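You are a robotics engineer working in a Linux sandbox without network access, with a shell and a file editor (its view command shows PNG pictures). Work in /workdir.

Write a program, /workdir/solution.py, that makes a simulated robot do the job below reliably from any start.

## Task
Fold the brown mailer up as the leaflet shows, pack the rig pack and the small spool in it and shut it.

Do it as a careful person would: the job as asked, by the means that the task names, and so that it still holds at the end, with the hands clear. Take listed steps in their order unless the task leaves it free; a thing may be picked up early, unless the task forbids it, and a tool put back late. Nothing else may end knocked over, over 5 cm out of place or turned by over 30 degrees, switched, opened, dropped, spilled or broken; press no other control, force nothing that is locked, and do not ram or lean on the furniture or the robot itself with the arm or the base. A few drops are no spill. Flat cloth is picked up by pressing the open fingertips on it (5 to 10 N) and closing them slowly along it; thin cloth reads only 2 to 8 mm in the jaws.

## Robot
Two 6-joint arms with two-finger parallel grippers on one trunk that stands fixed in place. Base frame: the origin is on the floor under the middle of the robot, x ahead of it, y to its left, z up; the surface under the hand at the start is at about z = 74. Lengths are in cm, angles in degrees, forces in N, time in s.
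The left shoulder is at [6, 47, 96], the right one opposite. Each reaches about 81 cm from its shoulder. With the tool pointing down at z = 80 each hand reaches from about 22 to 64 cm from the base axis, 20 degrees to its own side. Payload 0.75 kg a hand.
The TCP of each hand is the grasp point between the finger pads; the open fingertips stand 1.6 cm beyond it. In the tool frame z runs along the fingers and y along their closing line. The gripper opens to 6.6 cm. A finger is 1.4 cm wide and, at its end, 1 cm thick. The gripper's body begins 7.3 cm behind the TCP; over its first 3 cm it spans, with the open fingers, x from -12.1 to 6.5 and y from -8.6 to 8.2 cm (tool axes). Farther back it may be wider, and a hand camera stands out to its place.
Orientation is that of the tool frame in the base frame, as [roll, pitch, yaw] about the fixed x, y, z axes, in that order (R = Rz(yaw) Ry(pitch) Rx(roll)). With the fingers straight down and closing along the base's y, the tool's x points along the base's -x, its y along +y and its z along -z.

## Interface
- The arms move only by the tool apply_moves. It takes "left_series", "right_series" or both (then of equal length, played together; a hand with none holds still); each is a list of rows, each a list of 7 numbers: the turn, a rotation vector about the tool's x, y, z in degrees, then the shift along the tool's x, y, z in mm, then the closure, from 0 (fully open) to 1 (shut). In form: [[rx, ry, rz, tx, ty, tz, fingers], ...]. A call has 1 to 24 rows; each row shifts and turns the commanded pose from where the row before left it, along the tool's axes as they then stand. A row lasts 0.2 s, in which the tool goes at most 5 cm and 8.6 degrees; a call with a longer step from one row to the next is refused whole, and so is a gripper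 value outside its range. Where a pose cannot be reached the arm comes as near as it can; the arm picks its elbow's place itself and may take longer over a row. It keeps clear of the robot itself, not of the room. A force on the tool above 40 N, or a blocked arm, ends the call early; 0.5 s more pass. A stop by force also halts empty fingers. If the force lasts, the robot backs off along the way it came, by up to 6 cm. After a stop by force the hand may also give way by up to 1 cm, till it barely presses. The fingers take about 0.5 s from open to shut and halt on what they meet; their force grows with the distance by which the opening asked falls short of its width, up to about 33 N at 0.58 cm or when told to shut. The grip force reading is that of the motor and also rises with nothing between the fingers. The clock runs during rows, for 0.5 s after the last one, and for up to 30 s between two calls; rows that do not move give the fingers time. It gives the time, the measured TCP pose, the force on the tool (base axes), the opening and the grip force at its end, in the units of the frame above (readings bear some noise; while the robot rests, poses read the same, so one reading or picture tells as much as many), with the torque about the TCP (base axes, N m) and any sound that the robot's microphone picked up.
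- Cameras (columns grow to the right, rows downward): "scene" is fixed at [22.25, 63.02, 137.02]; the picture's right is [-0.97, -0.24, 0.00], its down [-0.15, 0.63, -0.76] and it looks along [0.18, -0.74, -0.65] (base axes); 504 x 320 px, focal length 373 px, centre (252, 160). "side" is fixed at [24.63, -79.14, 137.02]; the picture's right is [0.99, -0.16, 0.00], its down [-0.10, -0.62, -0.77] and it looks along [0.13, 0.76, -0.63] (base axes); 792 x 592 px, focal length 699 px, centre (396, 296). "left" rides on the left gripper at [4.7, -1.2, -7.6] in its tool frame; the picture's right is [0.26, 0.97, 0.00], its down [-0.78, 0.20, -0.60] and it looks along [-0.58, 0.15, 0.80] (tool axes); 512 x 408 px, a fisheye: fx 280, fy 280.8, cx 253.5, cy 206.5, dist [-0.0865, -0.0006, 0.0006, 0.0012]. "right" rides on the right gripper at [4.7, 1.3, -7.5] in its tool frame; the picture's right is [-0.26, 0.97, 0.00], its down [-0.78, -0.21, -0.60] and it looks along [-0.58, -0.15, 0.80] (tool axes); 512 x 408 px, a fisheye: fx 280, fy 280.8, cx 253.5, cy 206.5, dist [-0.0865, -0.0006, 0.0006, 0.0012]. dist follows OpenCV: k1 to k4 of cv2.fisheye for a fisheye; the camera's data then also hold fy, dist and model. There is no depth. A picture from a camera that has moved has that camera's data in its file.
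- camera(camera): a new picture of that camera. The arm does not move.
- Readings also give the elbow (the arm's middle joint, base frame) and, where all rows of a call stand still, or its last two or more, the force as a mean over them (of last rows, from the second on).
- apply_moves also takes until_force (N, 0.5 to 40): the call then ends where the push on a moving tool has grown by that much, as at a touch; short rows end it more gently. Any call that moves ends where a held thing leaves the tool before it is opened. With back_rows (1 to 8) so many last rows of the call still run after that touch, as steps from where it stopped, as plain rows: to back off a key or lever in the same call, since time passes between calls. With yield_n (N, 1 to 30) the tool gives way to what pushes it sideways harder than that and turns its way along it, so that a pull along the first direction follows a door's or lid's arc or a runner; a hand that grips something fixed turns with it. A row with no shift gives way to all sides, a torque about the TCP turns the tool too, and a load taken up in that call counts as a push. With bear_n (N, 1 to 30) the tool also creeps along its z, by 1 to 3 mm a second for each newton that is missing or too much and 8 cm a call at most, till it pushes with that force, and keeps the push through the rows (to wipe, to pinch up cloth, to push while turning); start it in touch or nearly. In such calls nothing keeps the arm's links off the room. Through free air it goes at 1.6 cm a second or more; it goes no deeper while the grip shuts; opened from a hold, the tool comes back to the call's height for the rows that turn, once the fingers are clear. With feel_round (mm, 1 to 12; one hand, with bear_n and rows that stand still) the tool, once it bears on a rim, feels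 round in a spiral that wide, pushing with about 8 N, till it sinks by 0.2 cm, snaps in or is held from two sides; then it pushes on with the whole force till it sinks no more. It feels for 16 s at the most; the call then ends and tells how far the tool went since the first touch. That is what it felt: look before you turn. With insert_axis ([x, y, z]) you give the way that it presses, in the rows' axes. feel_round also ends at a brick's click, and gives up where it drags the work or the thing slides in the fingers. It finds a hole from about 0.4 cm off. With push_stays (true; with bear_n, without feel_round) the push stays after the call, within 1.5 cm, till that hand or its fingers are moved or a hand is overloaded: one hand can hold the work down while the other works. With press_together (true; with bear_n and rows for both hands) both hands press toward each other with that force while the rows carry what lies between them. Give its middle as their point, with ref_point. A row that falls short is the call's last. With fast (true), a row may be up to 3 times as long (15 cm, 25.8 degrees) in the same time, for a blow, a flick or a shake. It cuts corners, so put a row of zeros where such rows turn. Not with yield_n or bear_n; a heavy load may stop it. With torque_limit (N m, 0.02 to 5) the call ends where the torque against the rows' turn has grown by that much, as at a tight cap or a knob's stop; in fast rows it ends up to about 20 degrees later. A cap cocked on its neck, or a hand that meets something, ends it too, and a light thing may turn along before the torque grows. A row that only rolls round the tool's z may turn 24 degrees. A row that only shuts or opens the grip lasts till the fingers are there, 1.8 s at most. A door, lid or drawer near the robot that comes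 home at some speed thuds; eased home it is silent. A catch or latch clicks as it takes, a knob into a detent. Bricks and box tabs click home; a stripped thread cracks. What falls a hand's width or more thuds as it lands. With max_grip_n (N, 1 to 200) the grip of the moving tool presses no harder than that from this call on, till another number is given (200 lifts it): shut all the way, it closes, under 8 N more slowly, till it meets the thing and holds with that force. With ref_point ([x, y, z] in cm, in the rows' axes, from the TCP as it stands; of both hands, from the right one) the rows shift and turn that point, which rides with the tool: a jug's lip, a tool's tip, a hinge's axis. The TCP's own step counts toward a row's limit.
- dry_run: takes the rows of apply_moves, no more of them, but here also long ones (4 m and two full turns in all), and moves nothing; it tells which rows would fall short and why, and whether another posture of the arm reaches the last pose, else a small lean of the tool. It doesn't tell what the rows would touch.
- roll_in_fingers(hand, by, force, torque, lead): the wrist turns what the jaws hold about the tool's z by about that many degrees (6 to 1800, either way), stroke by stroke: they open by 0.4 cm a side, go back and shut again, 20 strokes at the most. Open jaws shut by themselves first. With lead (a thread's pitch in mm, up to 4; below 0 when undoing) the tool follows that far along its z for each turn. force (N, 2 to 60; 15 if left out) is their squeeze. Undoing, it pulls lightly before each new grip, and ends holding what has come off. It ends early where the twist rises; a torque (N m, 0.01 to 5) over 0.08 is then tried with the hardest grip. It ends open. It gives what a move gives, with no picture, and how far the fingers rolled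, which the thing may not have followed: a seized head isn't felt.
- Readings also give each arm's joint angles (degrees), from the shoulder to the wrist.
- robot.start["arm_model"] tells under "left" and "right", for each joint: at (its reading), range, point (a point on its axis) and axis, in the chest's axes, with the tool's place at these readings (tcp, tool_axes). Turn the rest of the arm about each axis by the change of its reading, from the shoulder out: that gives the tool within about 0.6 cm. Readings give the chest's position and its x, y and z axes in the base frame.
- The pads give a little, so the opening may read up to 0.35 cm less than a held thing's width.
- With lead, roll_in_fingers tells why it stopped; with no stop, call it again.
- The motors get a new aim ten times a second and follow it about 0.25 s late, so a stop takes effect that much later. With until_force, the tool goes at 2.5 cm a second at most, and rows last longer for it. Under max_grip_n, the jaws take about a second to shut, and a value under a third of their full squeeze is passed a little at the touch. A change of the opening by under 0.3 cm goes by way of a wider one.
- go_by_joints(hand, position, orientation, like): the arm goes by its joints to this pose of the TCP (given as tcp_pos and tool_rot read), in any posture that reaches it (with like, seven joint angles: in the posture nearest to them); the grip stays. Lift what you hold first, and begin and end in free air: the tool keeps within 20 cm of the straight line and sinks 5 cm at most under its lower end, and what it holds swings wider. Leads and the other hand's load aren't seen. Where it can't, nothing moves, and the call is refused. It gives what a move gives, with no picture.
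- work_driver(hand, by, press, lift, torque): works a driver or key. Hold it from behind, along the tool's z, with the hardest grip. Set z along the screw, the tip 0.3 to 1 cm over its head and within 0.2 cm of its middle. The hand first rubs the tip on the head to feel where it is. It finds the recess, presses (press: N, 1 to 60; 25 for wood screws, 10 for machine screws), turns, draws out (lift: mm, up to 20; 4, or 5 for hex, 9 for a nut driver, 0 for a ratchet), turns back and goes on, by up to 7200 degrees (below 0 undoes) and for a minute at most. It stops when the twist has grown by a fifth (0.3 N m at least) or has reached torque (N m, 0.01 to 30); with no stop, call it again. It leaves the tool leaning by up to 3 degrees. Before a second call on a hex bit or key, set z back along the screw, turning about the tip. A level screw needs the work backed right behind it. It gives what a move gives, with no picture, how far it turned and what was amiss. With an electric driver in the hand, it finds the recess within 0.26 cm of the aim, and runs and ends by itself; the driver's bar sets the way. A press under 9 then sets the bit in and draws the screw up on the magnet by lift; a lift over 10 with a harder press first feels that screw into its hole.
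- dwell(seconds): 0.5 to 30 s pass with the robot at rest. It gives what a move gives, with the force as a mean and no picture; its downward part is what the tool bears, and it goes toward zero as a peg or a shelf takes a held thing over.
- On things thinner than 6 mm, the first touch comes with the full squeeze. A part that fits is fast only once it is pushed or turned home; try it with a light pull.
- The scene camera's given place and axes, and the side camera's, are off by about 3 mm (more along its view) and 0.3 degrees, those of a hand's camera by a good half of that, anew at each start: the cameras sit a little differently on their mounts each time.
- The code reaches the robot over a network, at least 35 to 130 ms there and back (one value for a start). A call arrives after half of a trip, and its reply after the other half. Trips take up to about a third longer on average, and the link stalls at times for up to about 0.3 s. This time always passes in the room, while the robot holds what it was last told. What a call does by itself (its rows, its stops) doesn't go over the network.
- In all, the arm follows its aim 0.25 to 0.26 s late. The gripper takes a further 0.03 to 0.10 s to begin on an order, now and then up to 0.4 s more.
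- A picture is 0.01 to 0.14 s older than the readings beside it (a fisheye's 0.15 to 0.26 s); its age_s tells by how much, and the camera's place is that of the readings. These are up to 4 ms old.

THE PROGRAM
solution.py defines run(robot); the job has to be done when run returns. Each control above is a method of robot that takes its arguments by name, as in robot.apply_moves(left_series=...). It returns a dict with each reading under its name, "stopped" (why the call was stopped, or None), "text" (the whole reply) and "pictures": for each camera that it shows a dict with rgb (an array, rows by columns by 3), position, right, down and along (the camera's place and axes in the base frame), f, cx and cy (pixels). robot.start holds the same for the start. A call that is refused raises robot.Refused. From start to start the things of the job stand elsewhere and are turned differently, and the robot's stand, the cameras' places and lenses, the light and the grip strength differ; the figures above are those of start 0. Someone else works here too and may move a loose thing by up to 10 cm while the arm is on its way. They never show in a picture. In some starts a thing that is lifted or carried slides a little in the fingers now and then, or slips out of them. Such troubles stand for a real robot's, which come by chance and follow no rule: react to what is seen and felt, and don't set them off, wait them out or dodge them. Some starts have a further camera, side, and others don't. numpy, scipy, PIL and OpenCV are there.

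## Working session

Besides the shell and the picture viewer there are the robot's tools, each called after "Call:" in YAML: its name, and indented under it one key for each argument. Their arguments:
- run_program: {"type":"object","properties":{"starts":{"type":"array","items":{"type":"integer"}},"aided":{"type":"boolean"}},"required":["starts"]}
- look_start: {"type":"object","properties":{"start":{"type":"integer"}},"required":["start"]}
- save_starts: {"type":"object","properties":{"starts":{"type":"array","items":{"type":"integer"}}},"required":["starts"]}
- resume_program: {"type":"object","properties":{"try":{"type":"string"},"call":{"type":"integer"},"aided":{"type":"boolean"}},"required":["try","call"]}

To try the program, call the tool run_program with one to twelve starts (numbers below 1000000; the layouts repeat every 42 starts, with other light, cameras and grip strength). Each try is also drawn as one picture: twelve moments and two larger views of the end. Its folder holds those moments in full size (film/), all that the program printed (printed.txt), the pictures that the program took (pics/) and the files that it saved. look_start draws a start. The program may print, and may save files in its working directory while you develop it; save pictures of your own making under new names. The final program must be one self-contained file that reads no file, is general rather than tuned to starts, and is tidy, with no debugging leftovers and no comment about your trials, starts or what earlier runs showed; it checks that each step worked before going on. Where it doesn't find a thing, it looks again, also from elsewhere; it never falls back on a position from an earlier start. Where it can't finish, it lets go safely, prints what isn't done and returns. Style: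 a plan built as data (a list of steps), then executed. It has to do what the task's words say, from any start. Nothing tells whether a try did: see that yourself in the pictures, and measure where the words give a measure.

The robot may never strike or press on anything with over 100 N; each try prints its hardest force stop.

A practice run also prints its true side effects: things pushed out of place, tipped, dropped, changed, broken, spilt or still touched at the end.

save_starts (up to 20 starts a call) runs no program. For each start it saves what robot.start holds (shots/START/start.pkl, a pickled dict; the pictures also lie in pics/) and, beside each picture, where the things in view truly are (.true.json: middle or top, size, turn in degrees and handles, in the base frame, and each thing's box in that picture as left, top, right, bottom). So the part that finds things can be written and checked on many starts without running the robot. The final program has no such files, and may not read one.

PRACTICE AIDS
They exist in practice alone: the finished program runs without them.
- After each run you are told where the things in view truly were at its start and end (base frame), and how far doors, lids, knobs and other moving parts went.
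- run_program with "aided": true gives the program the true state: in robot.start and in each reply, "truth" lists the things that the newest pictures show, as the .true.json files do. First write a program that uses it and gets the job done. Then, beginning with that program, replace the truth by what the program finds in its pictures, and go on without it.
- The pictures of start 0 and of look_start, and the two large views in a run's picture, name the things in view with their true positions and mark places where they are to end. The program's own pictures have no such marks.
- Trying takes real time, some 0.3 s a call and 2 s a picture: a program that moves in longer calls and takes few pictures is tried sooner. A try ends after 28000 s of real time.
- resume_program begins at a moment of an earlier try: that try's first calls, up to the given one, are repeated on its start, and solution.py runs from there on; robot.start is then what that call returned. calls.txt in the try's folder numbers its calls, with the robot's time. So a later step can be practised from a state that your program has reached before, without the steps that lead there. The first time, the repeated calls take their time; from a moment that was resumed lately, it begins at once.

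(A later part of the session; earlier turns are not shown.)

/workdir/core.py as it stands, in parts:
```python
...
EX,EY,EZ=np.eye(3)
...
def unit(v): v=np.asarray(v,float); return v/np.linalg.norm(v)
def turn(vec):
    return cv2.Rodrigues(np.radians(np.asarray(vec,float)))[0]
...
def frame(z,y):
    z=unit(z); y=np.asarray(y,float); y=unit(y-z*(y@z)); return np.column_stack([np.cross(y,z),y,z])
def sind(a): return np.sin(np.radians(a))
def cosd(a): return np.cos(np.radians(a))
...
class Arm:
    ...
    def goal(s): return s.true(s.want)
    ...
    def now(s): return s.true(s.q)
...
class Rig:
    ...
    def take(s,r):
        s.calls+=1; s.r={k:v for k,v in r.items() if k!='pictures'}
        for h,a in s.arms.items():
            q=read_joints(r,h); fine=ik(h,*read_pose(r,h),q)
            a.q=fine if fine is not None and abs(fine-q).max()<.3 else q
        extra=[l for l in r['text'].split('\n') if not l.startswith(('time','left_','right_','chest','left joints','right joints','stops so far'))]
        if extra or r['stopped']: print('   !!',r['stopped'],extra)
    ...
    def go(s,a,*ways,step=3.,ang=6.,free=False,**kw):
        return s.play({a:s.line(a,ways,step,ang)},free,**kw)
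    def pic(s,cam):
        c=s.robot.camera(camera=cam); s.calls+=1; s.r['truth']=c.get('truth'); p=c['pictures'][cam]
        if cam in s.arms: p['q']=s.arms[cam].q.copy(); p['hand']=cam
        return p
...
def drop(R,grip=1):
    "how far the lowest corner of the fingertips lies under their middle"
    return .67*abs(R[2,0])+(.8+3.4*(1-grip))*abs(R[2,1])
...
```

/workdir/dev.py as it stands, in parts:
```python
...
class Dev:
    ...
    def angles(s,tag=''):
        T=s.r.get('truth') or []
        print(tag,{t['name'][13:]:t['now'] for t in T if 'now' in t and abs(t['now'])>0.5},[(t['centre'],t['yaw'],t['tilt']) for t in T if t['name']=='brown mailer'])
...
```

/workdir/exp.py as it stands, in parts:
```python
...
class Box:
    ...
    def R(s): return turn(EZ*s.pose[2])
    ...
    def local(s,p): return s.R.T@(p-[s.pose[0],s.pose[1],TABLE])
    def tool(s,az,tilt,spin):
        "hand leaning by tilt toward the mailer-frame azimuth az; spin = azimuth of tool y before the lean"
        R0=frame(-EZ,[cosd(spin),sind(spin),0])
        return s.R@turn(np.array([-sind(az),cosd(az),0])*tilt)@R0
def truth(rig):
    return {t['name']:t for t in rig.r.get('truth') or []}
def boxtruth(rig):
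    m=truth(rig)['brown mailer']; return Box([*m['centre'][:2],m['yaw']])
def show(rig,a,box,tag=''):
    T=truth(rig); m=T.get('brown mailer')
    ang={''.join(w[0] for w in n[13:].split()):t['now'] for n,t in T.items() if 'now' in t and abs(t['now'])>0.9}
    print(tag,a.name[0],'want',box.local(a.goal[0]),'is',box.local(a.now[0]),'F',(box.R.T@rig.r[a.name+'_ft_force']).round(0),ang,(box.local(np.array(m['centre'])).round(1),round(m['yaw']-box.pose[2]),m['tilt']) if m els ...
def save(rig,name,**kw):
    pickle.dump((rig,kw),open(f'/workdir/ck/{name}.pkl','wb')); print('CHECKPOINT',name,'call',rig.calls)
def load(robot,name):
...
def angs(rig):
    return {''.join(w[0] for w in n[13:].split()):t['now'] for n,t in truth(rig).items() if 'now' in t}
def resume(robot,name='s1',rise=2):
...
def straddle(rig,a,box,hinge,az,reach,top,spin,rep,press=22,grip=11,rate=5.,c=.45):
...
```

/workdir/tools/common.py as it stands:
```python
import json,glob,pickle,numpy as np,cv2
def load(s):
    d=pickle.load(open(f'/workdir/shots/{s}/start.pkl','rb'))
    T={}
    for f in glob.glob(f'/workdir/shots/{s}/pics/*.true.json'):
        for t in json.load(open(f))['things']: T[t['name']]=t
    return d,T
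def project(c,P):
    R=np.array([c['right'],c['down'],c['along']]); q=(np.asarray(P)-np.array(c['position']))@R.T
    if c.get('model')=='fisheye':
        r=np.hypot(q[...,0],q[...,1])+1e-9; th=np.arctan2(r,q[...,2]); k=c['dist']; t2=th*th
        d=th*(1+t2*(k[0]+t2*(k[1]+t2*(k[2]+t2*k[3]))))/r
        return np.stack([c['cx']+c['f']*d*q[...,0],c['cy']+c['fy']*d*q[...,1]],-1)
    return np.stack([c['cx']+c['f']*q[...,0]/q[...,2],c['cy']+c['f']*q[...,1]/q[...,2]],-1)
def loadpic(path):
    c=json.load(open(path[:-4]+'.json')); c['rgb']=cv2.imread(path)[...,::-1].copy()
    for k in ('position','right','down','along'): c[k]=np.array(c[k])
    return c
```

Call:
resume_program:
  try: "014_start0"
  call: 36
  aided: true

```text
start 0: the program ran to its end; ended at 169 s after 33 calls; force stops 1, the hardest at 40 N; side effects: post box is still touched; picture: runs/032_start0/film.png
truly, at the start (base frame, cm): brown mailer middle [35.6, 3.3, 74.1], turned -72.0 degrees; rig pack middle [41.0, -31.7, 75.7], turned -92.0 degrees; brown mailer inside top [36.0, 3.5, 74.3], turned -72.0 degrees; small spool middle [31.7, -31.4, 75.7], turned -92.0 degrees; brown mailer back wall middle [43.3, 5.8, 74.1], turned to -0.0 degrees (shut 90.0, open 0.0); brown mailer front wall middle [28.0, 0.9, 74.1], turned to 0.0 degrees (shut 90.0, open 0.0); brown mailer left outer wall middle [32.1, 14.5, 74.1], turned to -0.0 degrees (shut 90.0, open 0.0); blue beaded hook middle [41.2, -47.6, 75.6], turned -96.0 degrees; brown mailer left back ear middle [39.9, 16.0, 74.1], turned to 0.0 degrees (shut 90.0, open 0.0); brown mailer left front ear middle [24.8, 11.2, 74.1], turned to -0.0 degrees (shut 90.0, open 0.0); red beaded hook middle [50.9, -46.2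, 75.6], turned -76.0 degrees; brown mailer left wall top middle [31.1, 17.6, 74.1], turned to -0.0 degrees (shut 90.0, open 0.0); yellow beaded hook middle [32.7, -45.8, 75.6], turned -82.0 degrees; brown mailer right outer wall middle [39.2, -7.9, 74.1], turned to -0.0 degrees (shut 90.0, open 0.0); order board middle [36.5, -31.6, 74.4], turned -92.0 degrees; brown mailer right back ear middle [46.4, -4.5, 74.1], turned to 0.0 degrees (shut 90.0, open 0.0)
truly, at the end (base frame, cm): brown mailer middle [42.3, 9.9, 74.1], turned -84.0 degrees; rig pack middle [41.0, -31.7, 75.7], turned -92.0 degrees; brown mailer inside top [42.7, 9.9, 74.3], turned -84.0 degrees; small spool middle [31.7, -31.4, 75.7], turned -92.0 degrees; brown mailer right outer wall middle [43.4, -1.8, 74.2], turned to 0.3 degrees (shut 90.0, open 0.0); brown mailer front wall middle [36.9, 9.3, 77.0], turned to 83.8 degrees (shut 90.0, open 0.0); brown mailer right front ear middle [37.5, -1.4, 76.8], turned to -11.5 degrees (shut 90.0, open 0.0); brown mailer right wall top middle [43.7, -5.1, 74.2], turned to -0.1 degrees (shut 90.0, open 0.0); brown mailer right back ear middle [51.2, -0.1, 74.2], turned to 1.2 degrees (shut 90.0, open 0.0); brown mailer right inner wall middle [44.0, -8.2, 74.2], turned to -0.2 degrees (shut 90.0, open 0.0); brown mailer back wall middle [50.3, 10.6, 74.1], turned to -0.0 degrees (shut 90.0, open 0.0); brown mailer left front ear middle [35.4, 19.9, 76.8], turned to -11.5 degrees (shut 90.0, open 0.0); brown mailer right lid wing middle [59.1, 1.6, 74.2], turned to 0.2 degrees (shut 90.0, open 0.0); brown mailer lid middle [58.2, 11.4, 74.2], turned to 0.0 degrees (shut 90.0, open 0.0); brown mailer left outer wall middle [41.2, 21.6, 74.2], turned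 to 0.2 degrees (shut 90.0, open 0.0); brown mailer left wall top middle [40.8, 24.8, 74.2], turned to -0.1 degrees (shut 90.0, open 0.0)
truly, parts that move: brown mailer back wall turns from 90 (shut) to 0 (open) degrees: -0 at the start, -0 to 0.3 on the way, -0 at the end; brown mailer front wall turns from 90 (shut) to 0 (open) degrees: 0 at the start, 0 to 146.6 on the way, 83.8 at the end; brown mailer left outer wall turns from 90 (shut) to 0 (open) degrees: -0 at the start, -0 to 0.5 on the way, 0.2 at the end; brown mailer left back ear turns from 90 (shut) to 0 (open) degrees: 0 at the start, 0 to 0.5 on the way, 0.5 at the end; brown mailer left front ear turns from 90 (shut) to 0 (open) degrees: -0 at the start, -27.8 to -0 on the way, -11.5 at the end; brown mailer left wall top turns from 90 (shut) to 0 (open) degrees: -0 at the start, -0.1 to -0 on the way, -0.1 at the end; brown mailer right outer wall turns from 90 (shut) to 0 (open) degrees: -0 at the start, -0 to 0.7 on the way, 0.3 at the end; brown mailer right back ear turns from 90 (shut) to 0 (open) degrees: 0 at the start, 0 to 1.4 on the way, 1.2 at the end
flat 59.6 [-0.11 -0.13  0.05] 6.61 0.1 [-0.  0. 15.] 0.2 [0. 0.] -81.0 0
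squeeze 61.1 [-0.12 -0.44  0.05] 6.33 9.1 [-2. -4. 16.] 0.1 [-0.02 -0.1 ] -81.0 0
up 63.6 [-0.2  -0.07 -0.43] 4.84 0.0 [-1. -2. 12.] 9.5 [-0.03 -0.2 ] -81.0 0
open 66.1 [ 0.12 -0.03  0.06] 6.54 0.0 [ 4.  3. -1.] 9.5 [0.13 0.18] -81.0 0
flat 67.9 [-0.16 -0.22  0.05] 6.53 0.0 [-3.  1. 20.] 9.5 [0. 0.] -81.0 0
squeeze 69.0 [-0.13 -0.63  0.05] 6.18 9.0 [-5. -5. 18.] 9.4 [ 0.07 -0.21] -81.0 0
up 71.5 [-0.2  -0.45 -0.08] 5.46 7.8 [-4. -7. 20.] 60.8 [ 0.07 -0.21] -81.0 0
open 73.9 [ 0.06 -0.01  0.14] 6.62 0.1 [ 4.  2. -1.] 27.2 [0.3  1.27] -82.0 0
 r want [6.5  3.   0.79] is [6.52 2.75 0.72] F [-2.  0. 17.] {'fw': 27.2} (array([0. , 0. , 0.1]), 0, 0)
start 81.9 [ 0.06 -0.13  0.15] 0.0 25.8 [ 0. -1.  2.] 27.2 [0. 0.] -82.0 0
push 90 85.6 [ 0.03 -0.45 -0.06] 0.0 25.6 [-4. -6.  1.] 85.9 [-0.1   0.01] -83.0 0
back 89.2 [ 0.07 -0.05  0.07] 0.0 26.7 [1. 1. 2.] 37.5 [-0.09  0.11] -83.0 0
push 120 94.1 [ 0.04 -0.39  0.13] 0.0 25.7 [-5. -4.  3.] 115.2 [-0.09  0.11] -83.0 0
dwell 102.7 [ 0.07 -0.21  0.08] 0.0 25.7 [-3. -5.  2.] 117.2 [-0.09  0.11] -83.0 0
back 106.8 [-0.06  0.01  0.09] 0.0 26.1 [-0.  1.  1.] 68.4 [-0.09  0.11] -83.0 0
push 150 112.1 [ 0.14 -0.36  0.55] 0.0 24.9 [-9. -7.  9.] 140.5 [-0.09  0.11] -83.0 0
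back 116.7 [-0.    0.03  0.23] 0.0 25.7 [ 3.  2. -1.] 76.6 [0.01 0.1 ] -83.0 0
   !! stopped in row 24 (right hand): the force on the tool passed its limit at 40 N (the readings are from after the stop); the commanded pose is now the measured one ['stopped in row 24 (right hand): the force on the tool passed its limit at 40 N (the readings are from after the stop); the commanded pose is now the measured one']
push 175 122.1 [0. 0. 0.] 0.0 26.0 [4. 3. 5.] 146.6 [0.21 0.78] -84.0 0
back 127.1 [ 0.09 -0.07  0.86] 0.0 25.4 [ 2.  2. -1.] 82.2 [-0.08  2.33] -84.0 0
dwell 147.7 [ 0.06 -0.13  1.11] 0.0 25.6 [ 1.  1. -1.] 82.2 [-0.08  2.33] -84.0 0
again 152.6 [ 0.6  -0.01  1.69] 0.0 25.5 [-6. -8. 12.] 140.7 [0.08 2.72] -83.0 0
back 168.7 [ 0.13 -0.04  0.89] 0.0 26.0 [ 3.  2. -2.] 83.8 [-0.2   2.86] -84.0 0
```

```bash
cd /workdir
sed -n 46,53p runs/032_start0/calls.txt; cat > solution.py <<'E'
import sys; sys.path.insert(0,'/workdir')
from exp import *
def run(robot):
    rig=resume(robot); L,R=rig.L,rig.R
    rig.pic('side'); box=boxtruth(rig)
    def rep(tag):
        A=angs(rig); m=truth(rig)['brown mailer']; p,Rn=L.now
        print(tag,rig.r['time'],box.local(p)-box.local(L.goal[0]),(box.R.T@rig.r['left_ft_force']).round(0),(box.R.T@rig.r['right_ft_force']).round(0),A.get('fw'),A.get('lfe'),box.local(np.array(m['centre']))[:2],m['yaw'],m['tilt'])
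    if angs(rig)['fw']<18: return
    Rr=box.tool(0,38,180); H=np.array([6.5,3,.3+drop(Rr,1)])
    rig.go(R,(box.at(*H)+4*EZ,Rr,1),(box.at(*H)+.7*EZ,),free=True)
    rig.go(R,dict(p=box.at(*H),push=[0,0,-24],rows=2)); show(rig,R,box)
    Rt=box.tool(180,20,270); X=-1
    rig.go(L,(box.at(X,-8,7),Rt,0),dict(p=box.at(X,-11.8,7),grip=1,rows=4),free=True,max_grip_n=200)
    def at(a):
        if a<=90: return box.at(X,-5.15-5.8*cosd(a)-.15*sind(a)-.9,.15+5.8*sind(a)-1.2)
        return box.at(X,-5.15-4.6*cosd(a)-.15*sind(a)-.85*(a<170),.35+4.6*sind(a)-.15*cosd(a))
    rig.go(L,(at(20)-.5*box.R[:,1],)); rep('start'); a=20
    for top,t in ((130,0),(130,5),(130,15),(130,30),(130,60)):
        rig.go(L,*[(at(x)+(x<60)*.3*box.R[:,1],) for x in np.arange(a,top+1,10)]); rep(f'push {top}')
        if angs(rig)['fw']<50: return
        for k in range(int(np.ceil(t/30))): rig.take(robot.dwell(seconds=min(t,30))); rep('dwell')
        a=60
        rig.go(L,*[(at(x),) for x in (120,110,100,90)],(at(90)-4*box.R[:,1],)); rep('back')
    rig.take(robot.dwell(seconds=30)); rep('dwell')
E
```

```text
46 67.9 s apply_moves
47 69.0 s apply_moves
48 71.5 s apply_moves
49 73.9 s apply_moves
50 74.1 s camera
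51 77.4 s apply_moves
52 78.4 s apply_moves
53 80.7 s apply_moves
```

Call:
resume_program:
  try: "032_start0"
  call: 50
  aided: true

```text
start 0: the program ran to its end; ended at 249 s after 23 calls; force stops 0; side effects: post box is still touched; picture: runs/033_start0/film.png
truly, at the start (base frame, cm): brown mailer middle [35.6, 3.3, 74.1], turned -72.0 degrees; rig pack middle [41.0, -31.7, 75.7], turned -92.0 degrees; brown mailer inside top [36.0, 3.5, 74.3], turned -72.0 degrees; small spool middle [31.7, -31.4, 75.7], turned -92.0 degrees; brown mailer back wall middle [43.3, 5.8, 74.1], turned to -0.0 degrees (shut 90.0, open 0.0); brown mailer front wall middle [28.0, 0.9, 74.1], turned to 0.0 degrees (shut 90.0, open 0.0); brown mailer left outer wall middle [32.1, 14.5, 74.1], turned to -0.0 degrees (shut 90.0, open 0.0); blue beaded hook middle [41.2, -47.6, 75.6], turned -96.0 degrees; brown mailer left back ear middle [39.9, 16.0, 74.1], turned to 0.0 degrees (shut 90.0, open 0.0); brown mailer left front ear middle [24.8, 11.2, 74.1], turned to -0.0 degrees (shut 90.0, open 0.0); red beaded hook middle [50.9, -46.2, 75.6], turned -76.0 degrees; brown mailer left wall top middle [31.1, 17.6, 74.1], turned to -0.0 degrees (shut 90.0, open 0.0); yellow beaded hook middle [32.7, -45.8, 75.6], turned -82.0 degrees; brown mailer right outer wall middle [39.2, -7.9, 74.1], turned to -0.0 degrees (shut 90.0, open 0.0); order board middle [36.5, -31.6, 74.4], turned -92.0 degrees; brown mailer right back ear middle [46.4, -4.5, 74.1], turned to 0.0 degrees (shut 90.0, open 0.0)
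truly, at the end (base frame, cm): brown mailer middle [39.6, 9.3, 74.1], turned -83.0 degrees; rig pack middle [41.0, -31.7, 75.7], turned -92.0 degrees; brown mailer inside top [40.0, 9.4, 74.3], turned -83.0 degrees; small spool middle [31.7, -31.4, 75.7], turned -92.0 degrees; brown mailer right outer wall middle [41.0, -2.3, 74.2], turned to 0.1 degrees (shut 90.0, open 0.0); brown mailer front wall middle [33.9, 8.6, 76.9], turned to 77.3 degrees (shut 90.0, open 0.0); brown mailer right back ear middle [48.8, -0.4, 74.2], turned to 0.3 degrees (shut 90.0, open 0.0); brown mailer right wall top middle [41.4, -5.6, 74.2], turned to -0.0 degrees (shut 90.0, open 0.0); brown mailer back wall middle [47.7, 10.3, 74.1], turned to 0.0 degrees (shut 90.0, open 0.0); brown mailer right front ear middle [35.2, -2.0, 76.8], turned to 0.1 degrees (shut 90.0, open 0.0); brown mailer left front ear middle [32.7, 19.3, 76.8], turned to 0.0 degrees (shut 90.0, open 0.0); brown mailer right inner wall middle [41.8, -8.7, 74.2], turned to -0.0 degrees (shut 90.0, open 0.0); brown mailer right lid wing middle [56.7, 1.5, 74.2], turned to 0.1 degrees (shut 90.0, open 0.0); brown mailer lid middle [55.5, 11.2, 74.2], turned to -0.0 degrees (shut 90.0, open 0.0); brown mailer left outer wall middle [38.3, 21.0, 74.2], turned to 0.1 degrees (shut 90.0, open 0.0); brown mailer left wall top middle [37.9, 24.2, 74.2], turned to -0.0 degrees (shut 90.0, open 0.0)
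truly, parts that move: brown mailer back wall turns from 90 (shut) to 0 (open) degrees: -0 at the start, -0 to 0.1 on the way, 0 at the end; brown mailer front wall turns from 90 (shut) to 0 (open) degrees: 0 at the start, 0 to 130.3 on the way, 77.3 at the end; brown mailer left outer wall turns from 90 (shut) to 0 (open) degrees: -0 at the start, -0 to 0.5 on the way, 0.1 at the end; brown mailer left back ear turns from 90 (shut) to 0 (open) degrees: 0 at the start, 0 to 0.3 on the way, 0.3 at the end; brown mailer left front ear turns from 90 (shut) to 0 (open) degrees: -0 at the start, -0 to -0 on the way, 0 at the end; brown mailer left wall top turns from 90 (shut) to 0 (open) degrees: -0 at the start, -0 to -0 on the way, -0 at the end; brown mailer right outer wall turns from 90 (shut) to 0 (open) degrees: -0 at the start, -0 to 0.1 on the way, 0.1 at the end; brown mailer right back ear turns from 90 (shut) to 0 (open) degrees: 0 at the start, 0 to 0.3 on the way, 0.3 at the end
 r want [6.5  3.   0.79] is [6.5  2.86 0.72] F [-4.  3. 19.] {'fw': 29.3} (array([0. , 0. , 0.1]), 0, 0)
start 83.9 [ 0.03 -0.02  0.19] [1. 1. 1.] [-3.  4. 21.] 29.3 0.0 [0. 0.] -82.0 0
push 130 87.0 [-0.03 -0.4  -0.14] [-6. -5.  2.] [-4.  2. 20.] 128.3 0.0 [0. 0.] -82.0 0
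back 88.9 [-0.03  0.05 -0.16] [ 3.  2. -1.] [-3.  2. 21.] 64.3 0.0 [0. 0.] -82.0 0
push 130 91.1 [-0.   -0.35 -0.13] [-5. -5.  3.] [-4.  1. 21.] 128.7 0.0 [0. 0.] -82.0 0
dwell 96.7 [ 0.07 -0.22 -0.14] [-4. -5.  1.] [-1.  1. 20.] 130.0 0.0 [0. 0.] -82.0 0
back 98.6 [ 0.02  0.23 -0.02] [ 3.  1. -1.] [-1.  1. 20.] 75.6 0.0 [0. 0.] -82.0 0
push 130 100.9 [ 0.05 -0.45  0.05] [-3. -5.  1.] [-2.  2. 20.] 126.3 0.0 [0. 0.] -82.0 0
dwell 116.6 [ 0.11 -0.23 -0.02] [-3. -2.  2.] [-1.  1. 20.] 128.1 0.0 [0.01 0.1 ] -83.0 0
back 118.5 [-0.05  0.14  0.07] [ 2.  1. -1.] [ 0.  0. 20.] 75.6 0.0 [0.01 0.1 ] -83.0 0
push 130 120.8 [-0.02 -0.34 -0.  ] [-5. -5.  1.] [-1.  1. 20.] 126.6 0.0 [0.01 0.1 ] -83.0 0
dwell 151.4 [ 0.06 -0.09 -0.12] [-2. -3.  2.] [-1.  0. 20.] 129.2 0.0 [0.03 0.2 ] -83.0 0
back 153.2 [0.08 0.05 0.04] [ 2.  2. -2.] [-1.  1. 20.] 76.2 0.0 [0.03 0.2 ] -83.0 0
push 130 155.5 [ 0.11 -0.28 -0.11] [-5. -5.  2.] [-0.  0. 19.] 127.3 0.0 [0.03 0.2 ] -83.0 0
dwell 186.1 [ 0.21 -0.08 -0.22] [-3. -3.  2.] [ 1. -0. 20.] 129.9 0.0 [0.13 0.18] -83.0 0
dwell 216.8 [ 0.26 -0.04 -0.25] [-1. -1.  4.] [-1.  1. 20.] 130.3 0.0 [0.13 0.18] -83.0 0
back 218.6 [0.04 0.18 0.02] [ 3.  2. -1.] [ 0.  0. 20.] 77.4 0.0 [0.13 0.18] -83.0 0
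dwell 249.2 [ 0.04 -0.01  0.36] [ 2.  1. -1.] [-1.  0. 20.] 77.3 0.0 [0.13 0.18] -83.0 0
```

```bash
cd /workdir
python3 - <<'E'
import sys; sys.path.insert(0,'tools')
from common import *
for s in range(42):
    d,T=load(s); m=T['brown mailer']; b=T.get('order board'); p=T.get('rig pack'); o=T.get('small spool')
    c=np.array(m['centre'][:2]); 
    f=lambda t:'%4.0f %4.0f'%tuple(t['centre'][:2]) if t else '   -    -'
    print(s,f(m),'%5.0f'%m['yaw'],'dR %2.0f dL %2.0f'%(np.hypot(*(c-[6,-47])),np.hypot(*(c-[6,47]))),'| board',f(b),b and '%4.0f'%b['yaw'],'| pack',f(p),'spool',f(o),' dy %2.0f'%(c[1]-b['centre'][1]) if b else '')
E
```

```text
0   36    3   -72 dR 58 dL 53 | board   36  -32  -92 | pack   41  -32 spool   32  -31  dy 35
1   32   15  -107 dR 67 dL 41 | board    -    - None | pack   55  -22 spool   46  -18 
2   32    2   -85 dR 55 dL 52 | board    -    - None | pack   48  -17 spool   46  -26 
3   42    9   -62 dR 67 dL 52 | board   50  -29   10 | pack   49  -25 spool   50  -34  dy 39
4   31    7   -57 dR 59 dL 47 | board    -    - None | pack   48  -28 spool   57  -31 
5   37   17   -69 dR 71 dL 43 | board   40  -12 -111 | pack   44  -14 spool   36  -11  dy 29
6   34   13   -96 dR 66 dL 44 | board   37  -19   54 | pack   34  -16 spool   41  -22  dy 32
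7   33   13   -73 dR 66 dL 43 | board   34  -21 -104 | pack   38  -22 spool   29  -20  dy 34
8   38    9   -60 dR 65 dL 49 | board   42  -27 -103 | pack   47  -28 spool   38  -26  dy 36
9   42   17   -67 dR 73 dL 47 | board   46  -19  179 | pack   46  -24 spool   46  -14  dy 36
10   37   19  -121 dR 73 dL 42 | board   43  -20   80 | pack   39  -19 spool   48  -20  dy 39
11   41   16   -96 dR 72 dL 47 | board   42  -15  -85 | pack   47  -14 spool   38  -15  dy 30
12   33   20  -101 dR 72 dL 39 | board   42  -13  -74 | pack   46  -11 spool   38  -14  dy 32
13   37   14   -76 dR 69 dL 45 | board   39  -16  -98 | pack   44  -16 spool   35  -15  dy 30
14   33   14   -66 dR 67 dL 42 | board   36  -18  -38 | pack   39  -14 spool   33  -22  dy 32
15   40   14   -63 dR 70 dL 47 | board    -    - None | pack   42  -15 spool   48  -22 
16   37   28   -79 dR 82 dL 36 | board    -    - None | pack   59   -6 spool   54    2 
17   30   13   -91 dR 65 dL 41 | board    -    - None | pack   51  -19 spool   42  -21 
18   34   11   -73 dR 65 dL 45 | board    -    - None | pack   55  -24 spool   47  -21 
19   36    8  -125 dR 62 dL 50 | board    -    - None | pack   54  -23 spool   59  -31 
20   34   10   -86 dR 63 dL 47 | board   48  -27   32 | pack   46  -24 spool   51  -32  dy 37
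21   34   16   -98 dR 69 dL 41 | board    -    - None | pack   48  -12 spool   56   -7 
22   31    6  -117 dR 59 dL 47 | board   46  -26 -121 | pack   50  -28 spool   42  -24  dy 33
23   31   26   -81 dR 77 dL 33 | board   48   -9  110 | pack   44  -10 spool   53   -7  dy 34
24   36   11   -68 dR 66 dL 47 | board    -    - None | pack   50  -20 spool   43  -27 
25   37   12   -85 dR 67 dL 46 | board   35  -20   -5 | pack   35  -15 spool   35  -24  dy 32
26   33   15  -103 dR 67 dL 42 | board    -    - None | pack   45  -23 spool   44  -14 
27   29   12   -13 dR 63 dL 42 | board    -    - None | pack   56  -13 spool   50   -7 
28   32    8   -98 dR 61 dL 47 | board   34  -30 -103 | pack   38  -31 spool   29  -29  dy 39
29   35   15  -102 dR 68 dL 43 | board    -    - None | pack   46  -11 spool   47  -20 
30   40   15   -85 dR 71 dL 46 | board   44  -18  158 | pack   42  -22 spool   46  -13  dy 33
31   36   12   -82 dR 66 dL 46 | board   38  -25  -89 | pack   43  -25 spool   34  -25  dy 37
32   37   13   -60 dR 68 dL 46 | board   46  -26  -99 | pack   50  -26 spool   41  -25  dy 39
33   34   25  -123 dR 77 dL 36 | board   37   -9   17 | pack   36   -4 spool   39  -13  dy 33
34   38   18   -81 dR 72 dL 43 | board    -    - None | pack   51  -17 spool   42  -19 
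35   34   15  -101 dR 68 dL 43 | board   40  -21  102 | pack   35  -22 spool   44  -20  dy 36
36   31   28   -85 dR 79 dL 32 | board   46   -9 -161 | pack   47  -13 spool   44   -4  dy 36
37   41   21   -84 dR 77 dL 43 | board    -    - None | pack   51  -18 spool   56  -10 
38   38   10   -84 dR 65 dL 49 | board    -    - None | pack   46  -27 spool   53  -20 
39   33   21   -61 dR 73 dL 38 | board    -    - None | pack   41  -15 spool   50  -18 
40   35   20   -65 dR 73 dL 39 | board   40  -11   74 | pack   35  -10 spool   44  -12  dy 32
41   40   26   -67 dR 81 dL 40 | board    -    - None | pack   47  -12 spool   42   -5 
```

```bash
cd /workdir && cat tools/top.py && python3 tools/top.py view/a.png 16 23 33 36 37 41 27 8
```

```text
import sys; sys.path.insert(0,'/workdir/tools'); sys.path.insert(0,'/workdir')
from common import *
import numpy as np, cv2
from core import OUT,turn
S=3.2; xs=np.arange(90,10,-1/S); ys=np.arange(60,-40,-1/S)
P=np.stack([*np.meshgrid(xs,ys,indexing='ij'),np.full((len(xs),len(ys)),74.)],-1)
tiles=[]
for s in map(int,sys.argv[2:]):
    st,T=load(s); best=None
    for cam in('scene','side'):
        c=dict(st['pictures'][cam]); uv=project(c,P).astype(np.float32); im=cv2.remap(np.ascontiguousarray(c['rgb']),uv[...,0],uv[...,1],cv2.INTER_LINEAR)
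        if best is None: best=im
        else:
            use=im.astype(int).sum(-1)>np.maximum(230,0); dark=best.astype(int).sum(-1)<230
            best[use&dark]=im[use&dark]
    px=lambda x,y:(int((60-y)*S),int((90-x)*S))
    for x in range(20,90,10): cv2.line(best,px(x,60),px(x,57),(255,0,0))
    cv2.line(best,px(18,60),px(18,-40),(255,0,0)); cv2.line(best,px(90,0),px(10,0),(0,0,255))
    m=T['brown mailer']; o=OUT@turn([0,0,m['yaw']])[:2,:2].T+m['centre'][:2]
    cv2.polylines(best,[np.array([px(*p) for p in o])],True,(255,255,0))
    cv2.putText(best,str(s),(3,14),0,.5,(255,0,255),2); tiles.append(best)
while len(tiles)%6: tiles.append(tiles[0]*0)
cv2.imwrite(sys.argv[1],np.vstack([np.hstack(tiles[i:i+6]) for i in range(0,len(tiles),6)])[...,::-1])
```

View /workdir/view/a.png

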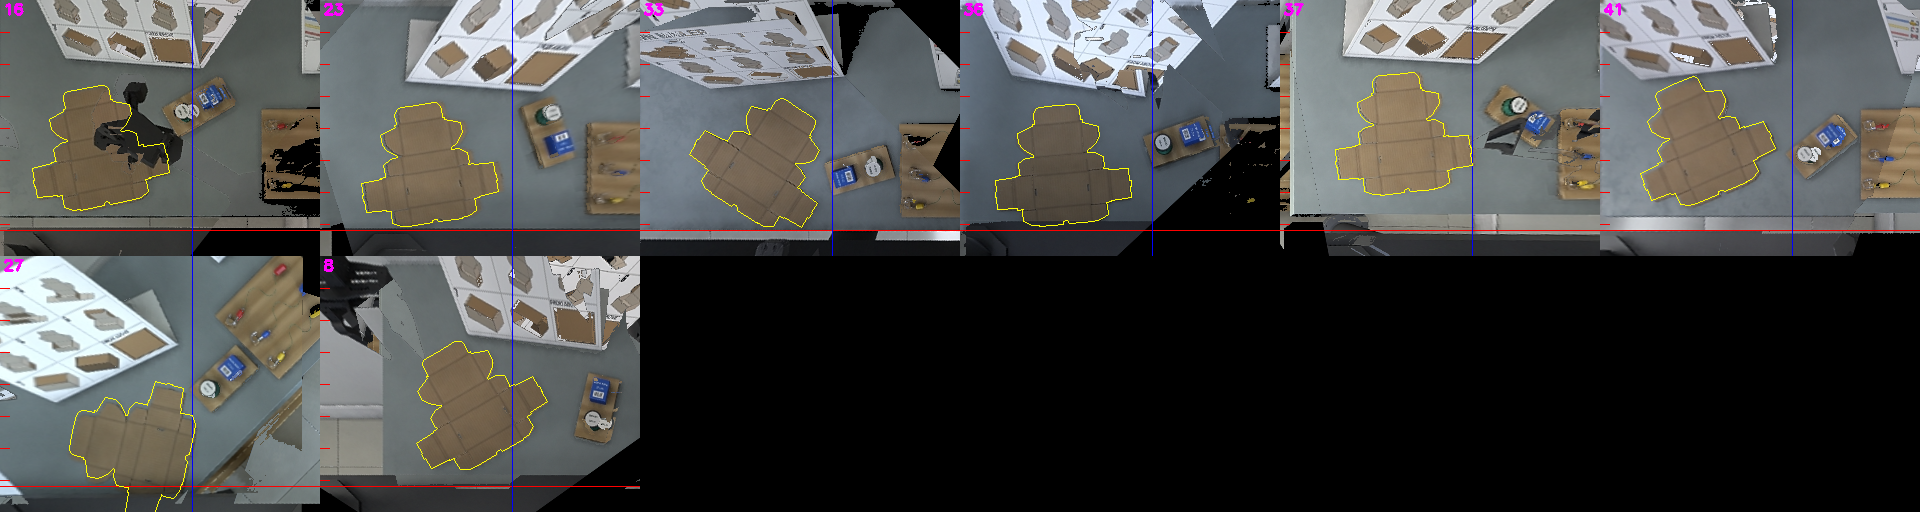

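```bash
cd /workdir
cat >> core.py <<'E'

HINGES={'front':(None,(0,-5.15),(0,-1)),'back':(None,(0,5.15),(0,1)),'lid':('back',(0,10.95),(0,1)),'tuck':('lid',(0,20.96),(0,1))}
for side,sg in (('L',-1),('R',1)):
    for name,parent,x in (('fear','front',8.5),('bear','back',8.5),('wing','lid',7.68),('outer',None,8.83),('top','outer'+side,14.62),('inner','top'+side,15.31)):
        HINGES[name+side]=(parent,(sg*x,0),(sg,0))
def place(panel,angles):
    "rotation and shift that take a point of the flat blank's middle plane to its folded place"
    if panel is None or panel=='base': return np.eye(3),np.array([0,0,.15])
    parent,at,out=HINGES[panel]; R,t=place(parent,angles); at=np.array([*at,0.])
    H=turn(np.array([out[1],-out[0],0.])*angles.get(panel,0))
    return R@H,t+R@(at-H@at)
E
cat >> exp.py <<'E'
NAMES={'fw':'front','bw':'back','l':'lid','tf':'tuck','lfe':'fearL','rfe':'fearR','lbe':'bearL','rbe':'bearR','llw':'wingL','rlw':'wingR','low':'outerL','row':'outerR','lwt':'topL','rwt':'topR','liw':'innerL','riw':'innerR'}
class Seen:
    "newest true values"
    def __init__(s,rig): s.rig=rig; s.A={}; s.box=None
    def update(s):
        for k,v in angs(s.rig).items(): s.A[NAMES.get(k,k)]=v
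        m=truth(s.rig).get('brown mailer')
        if m: s.box=Box([*m['centre'][:2],m['yaw']]); s.tilt=m['tilt']
        return s
    def look(s,*cams):
        for c in cams or ('side',): s.rig.pic(c); s.update()
        return s.box
    def rep(s,tag,a=None):
        s.update(); a=a or s.rig.L; b=s.box; r=s.rig.r
        print(tag,'%.0f'%r['time'],b.R.T@(a.now[0]-a.goal[0]),'w',r[a.name+'_grip_width'],r[a.name+'_finger_force'],(b.R.T@r[a.name+'_ft_force']).round(0),' '.join(f'{k}={v:.0f}' for k,v in s.A.items() if abs(v)>1.5),b.pose,s.tilt or '')
def pinch_pose(box,panel,angles,at,az,sign=1,off=0):
    "tool lying in the panel's plane, coming from the flat azimuth az"
    R,t=place(panel,angles); d=R@[cosd(az),sind(az),0]
    return box.at(*(R@[*at,off]+t)),box.R@frame(-d,sign*R[:,2])
E
cat > solution.py <<'E'
import sys; sys.path.insert(0,'/workdir')
from exp import *
def run(robot):
    rig=resume(robot); L,R=rig.L,rig.R
    S=Seen(rig); box=S.look()
    for goal,N in (([38,16,-85],8),([38,22,-95],14),([38,22,-95],8)):
        a=box.pose; goal=np.array(goal,float)
        pose=lambda f,z:(Box(a+(goal-a)*f).at(0,3,z),Box(a+(goal-a)*f).tool(0,0,180))
        rig.go(L,(*pose(0,3),0),pose(0,1),dict(p=pose(0,.3)[0],push=-N*EZ,rows=2)); p0=L.now[0]; S.rep('down'); a0=S.box.pose
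        d=pose(1,0)[0]-pose(0,0)[0]; n=int(np.linalg.norm(d)/.7)+3
        rig.go(L,*[dict(p=pose(f,.3)[0],R=pose(f,.3)[1],push=-N*EZ+.45*N*unit(d)) for f in np.arange(1,n+1)/n]); S.rep('drag')
        print(L.now[0]-p0,S.box.at(0,3,0)-Box(a0).at(0,3,0))
        rig.go(L,dict(push=0*EZ,p=pose(1,2)[0],rows=2)); box=S.look(); S.rep('up')
    phi=0
    for i in range(3):
        straddle(rig,L,box,(-7.68,16.8),0,5.02*cosd(phi),41,0,S.rep,c=.5)
        if rig.r['stopped']: return
        box=S.look('scene','side'); phi=S.A['wingL']
        if phi>22: break
    S.rep('end')
E
```

```text
(no output)
```

Call:
resume_program:
  try: "014_start0"
  call: 36
  aided: true

```text
start 0: the program ran to its end; ended at 88 s after 22 calls; force stops 0; side effects: none; picture: runs/034_start0/film.png
truly, at the start (base frame, cm): brown mailer middle [35.6, 3.3, 74.1], turned -72.0 degrees; rig pack middle [41.0, -31.7, 75.7], turned -92.0 degrees; brown mailer inside top [36.0, 3.5, 74.3], turned -72.0 degrees; small spool middle [31.7, -31.4, 75.7], turned -92.0 degrees; brown mailer back wall middle [43.3, 5.8, 74.1], turned to -0.0 degrees (shut 90.0, open 0.0); brown mailer front wall middle [28.0, 0.9, 74.1], turned to 0.0 degrees (shut 90.0, open 0.0); brown mailer left outer wall middle [32.1, 14.5, 74.1], turned to -0.0 degrees (shut 90.0, open 0.0); blue beaded hook middle [41.2, -47.6, 75.6], turned -96.0 degrees; brown mailer left back ear middle [39.9, 16.0, 74.1], turned to 0.0 degrees (shut 90.0, open 0.0); brown mailer left front ear middle [24.8, 11.2, 74.1], turned to -0.0 degrees (shut 90.0, open 0.0); red beaded hook middle [50.9, -46.2, 75.6], turned -76.0 degrees; brown mailer left wall top middle [31.1, 17.6, 74.1], turned to -0.0 degrees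 (shut 90.0, open 0.0); yellow beaded hook middle [32.7, -45.8, 75.6], turned -82.0 degrees; brown mailer right outer wall middle [39.2, -7.9, 74.1], turned to -0.0 degrees (shut 90.0, open 0.0); order board middle [36.5, -31.6, 74.4], turned -92.0 degrees; brown mailer right back ear middle [46.4, -4.5, 74.1], turned to 0.0 degrees (shut 90.0, open 0.0)
truly, at the end (base frame, cm): brown mailer middle [38.0, 20.2, 74.2], turned -89.0 degrees; rig pack middle [41.0, -31.7, 75.7], turned -92.0 degrees; brown mailer inside top [38.4, 20.2, 74.3], turned -89.0 degrees; small spool middle [31.7, -31.4, 75.7], turned -92.0 degrees; brown mailer left lid wing middle [53.9, 30.0, 75.0], turned to 23.4 degrees (shut 90.0, open 0.0); brown mailer left back ear middle [45.8, 31.1, 74.2], turned to 0.4 degrees (shut 90.0, open 0.0); brown mailer lid middle [54.0, 20.4, 74.2], turned to 0.1 degrees (shut 90.0, open 0.0); brown mailer tuck flap middle [61.5, 20.5, 74.2], turned to 0.4 degrees (shut 90.0, open 0.0); brown mailer back wall middle [46.1, 20.3, 74.2], turned to -0.2 degrees (shut 90.0, open 0.0); brown mailer left outer wall middle [37.9, 32.0, 74.2], turned to 0.2 degrees (shut 90.0, open 0.0); brown mailer left wall top middle [37.9, 35.2, 74.2], turned to -0.0 degrees (shut 90.0, open 0.0); brown mailer left inner wall middle [37.9, 38.4, 74.2], turned to -0.0 degrees (shut 90.0, open 0.0); brown mailer right lid wing middle [54.1, 10.6, 74.2], turned to 0.3 degrees (shut 90.0, open 0.0); brown mailer right back ear middle [46.0, 9.6, 74.2], turned to 0.3 degrees (shut 90.0, open 0.0); order board middle [36.5, -31.6, 74.4], turned -92.0 degrees; brown mailer left front ear middle [30.0, 30.9, 74.2], turned to 0.0 degrees (shut 90.0, open 0.0)
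truly, parts that move: brown mailer back wall turns from 90 (shut) to 0 (open) degrees: -0 at the start, -0.2 to 0.1 on the way, -0.2 at the end; brown mailer front wall turns from 90 (shut) to 0 (open) degrees: 0 at the start, 0 to 0.2 on the way, 0.2 at the end; brown mailer left outer wall turns from 90 (shut) to 0 (open) degrees: -0 at the start, -0 to 0.2 on the way, 0.2 at the end; brown mailer left back ear turns from 90 (shut) to 0 (open) degrees: 0 at the start, 0 to 0.4 on the way, 0.4 at the end; brown mailer left front ear turns from 90 (shut) to 0 (open) degrees: -0 at the start, -0 to -0 on the way, 0 at the end; brown mailer left wall top turns from 90 (shut) to 0 (open) degrees: -0 at the start, -0 to -0 on the way, -0 at the end; brown mailer right outer wall turns from 90 (shut) to 0 (open) degrees: -0 at the start, -0 to 0.3 on the way, 0.2 at the end; brown mailer right back ear turns from 90 (shut) to 0 (open) degrees: 0 at the start, 0 to 0.3 on the way, 0.3 at the end
down 58 [-0.37 -0.11  0.1 ] w 6.62 0.1 [-5. -3.  7.]  [ 38.    9.5 -81. ] 
drag 61 [ 0.23 -0.06  0.05] w 6.55 0.2 [7. 1. 8.]  [ 38.3  12.6 -83. ] 
[ 0.15  5.71 -0.04] [0.31 3.   0.  ]
up 62 [-0.34  0.07 -0.12] w 6.61 0.0 [ 1.  1. -2.]  [ 38.3  12.8 -83. ] 
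down 64 [-0.26 -0.26  0.05] w 6.56 0.0 [-4. -2. 10.]  [ 38.3  12.8 -83. ] 
drag 68 [0.13 0.04 0.02] w 6.6 0.2 [ 8.  2. 12.]  [ 38.   19.3 -86. ] 
[ 0.04  8.21 -0.02] [-0.28  6.34  0.  ]
up 69 [-0.2   0.12  0.11] w 6.6 0.2 [ 2.  3. -1.]  [ 38.   19.6 -86. ] 
down 71 [ 0.17 -0.17  0.22] w 6.6 0.0 [-0.  0.  2.]  [ 38.   19.6 -86. ] 
drag 72 [0.25 0.07 0.01] w 6.6 0.1 [7. 2. 8.]  [ 37.9  20.6 -87. ] 
[ 0.23  1.87 -0.21] [-0.1   0.95  0.  ]
up 73 [-0.1   0.05  0.03] w 6.6 0.1 [ 2.  3. -2.]  [ 37.8  20.7 -87. ] 
flat 82 [-0.21 -0.29 -0.06] w 6.3 0.0 [-1. -2. 21.]  [ 37.8  20.7 -87. ] 
squeeze 83 [-0.61 -0.26 -0.03] w 5.54 0.4 [-3. -4. 17.]  [ 37.9  20.8 -87. ] 
up 85 [-0.38 -0.2  -0.1 ] w 4.9 8.3 [ -8. -10.  22.] wingL=54 [ 37.9  20.8 -87. ] 
open 88 [0.06 0.06 0.13] w 6.58 0.0 [ 2.  4. -2.] wingL=23 [ 38.   20.2 -89. ] 
end 88 [0.06 0.06 0.13] w 6.58 0.0 [ 2.  4. -2.] wingL=23 [ 38.   20.2 -89. ]
```

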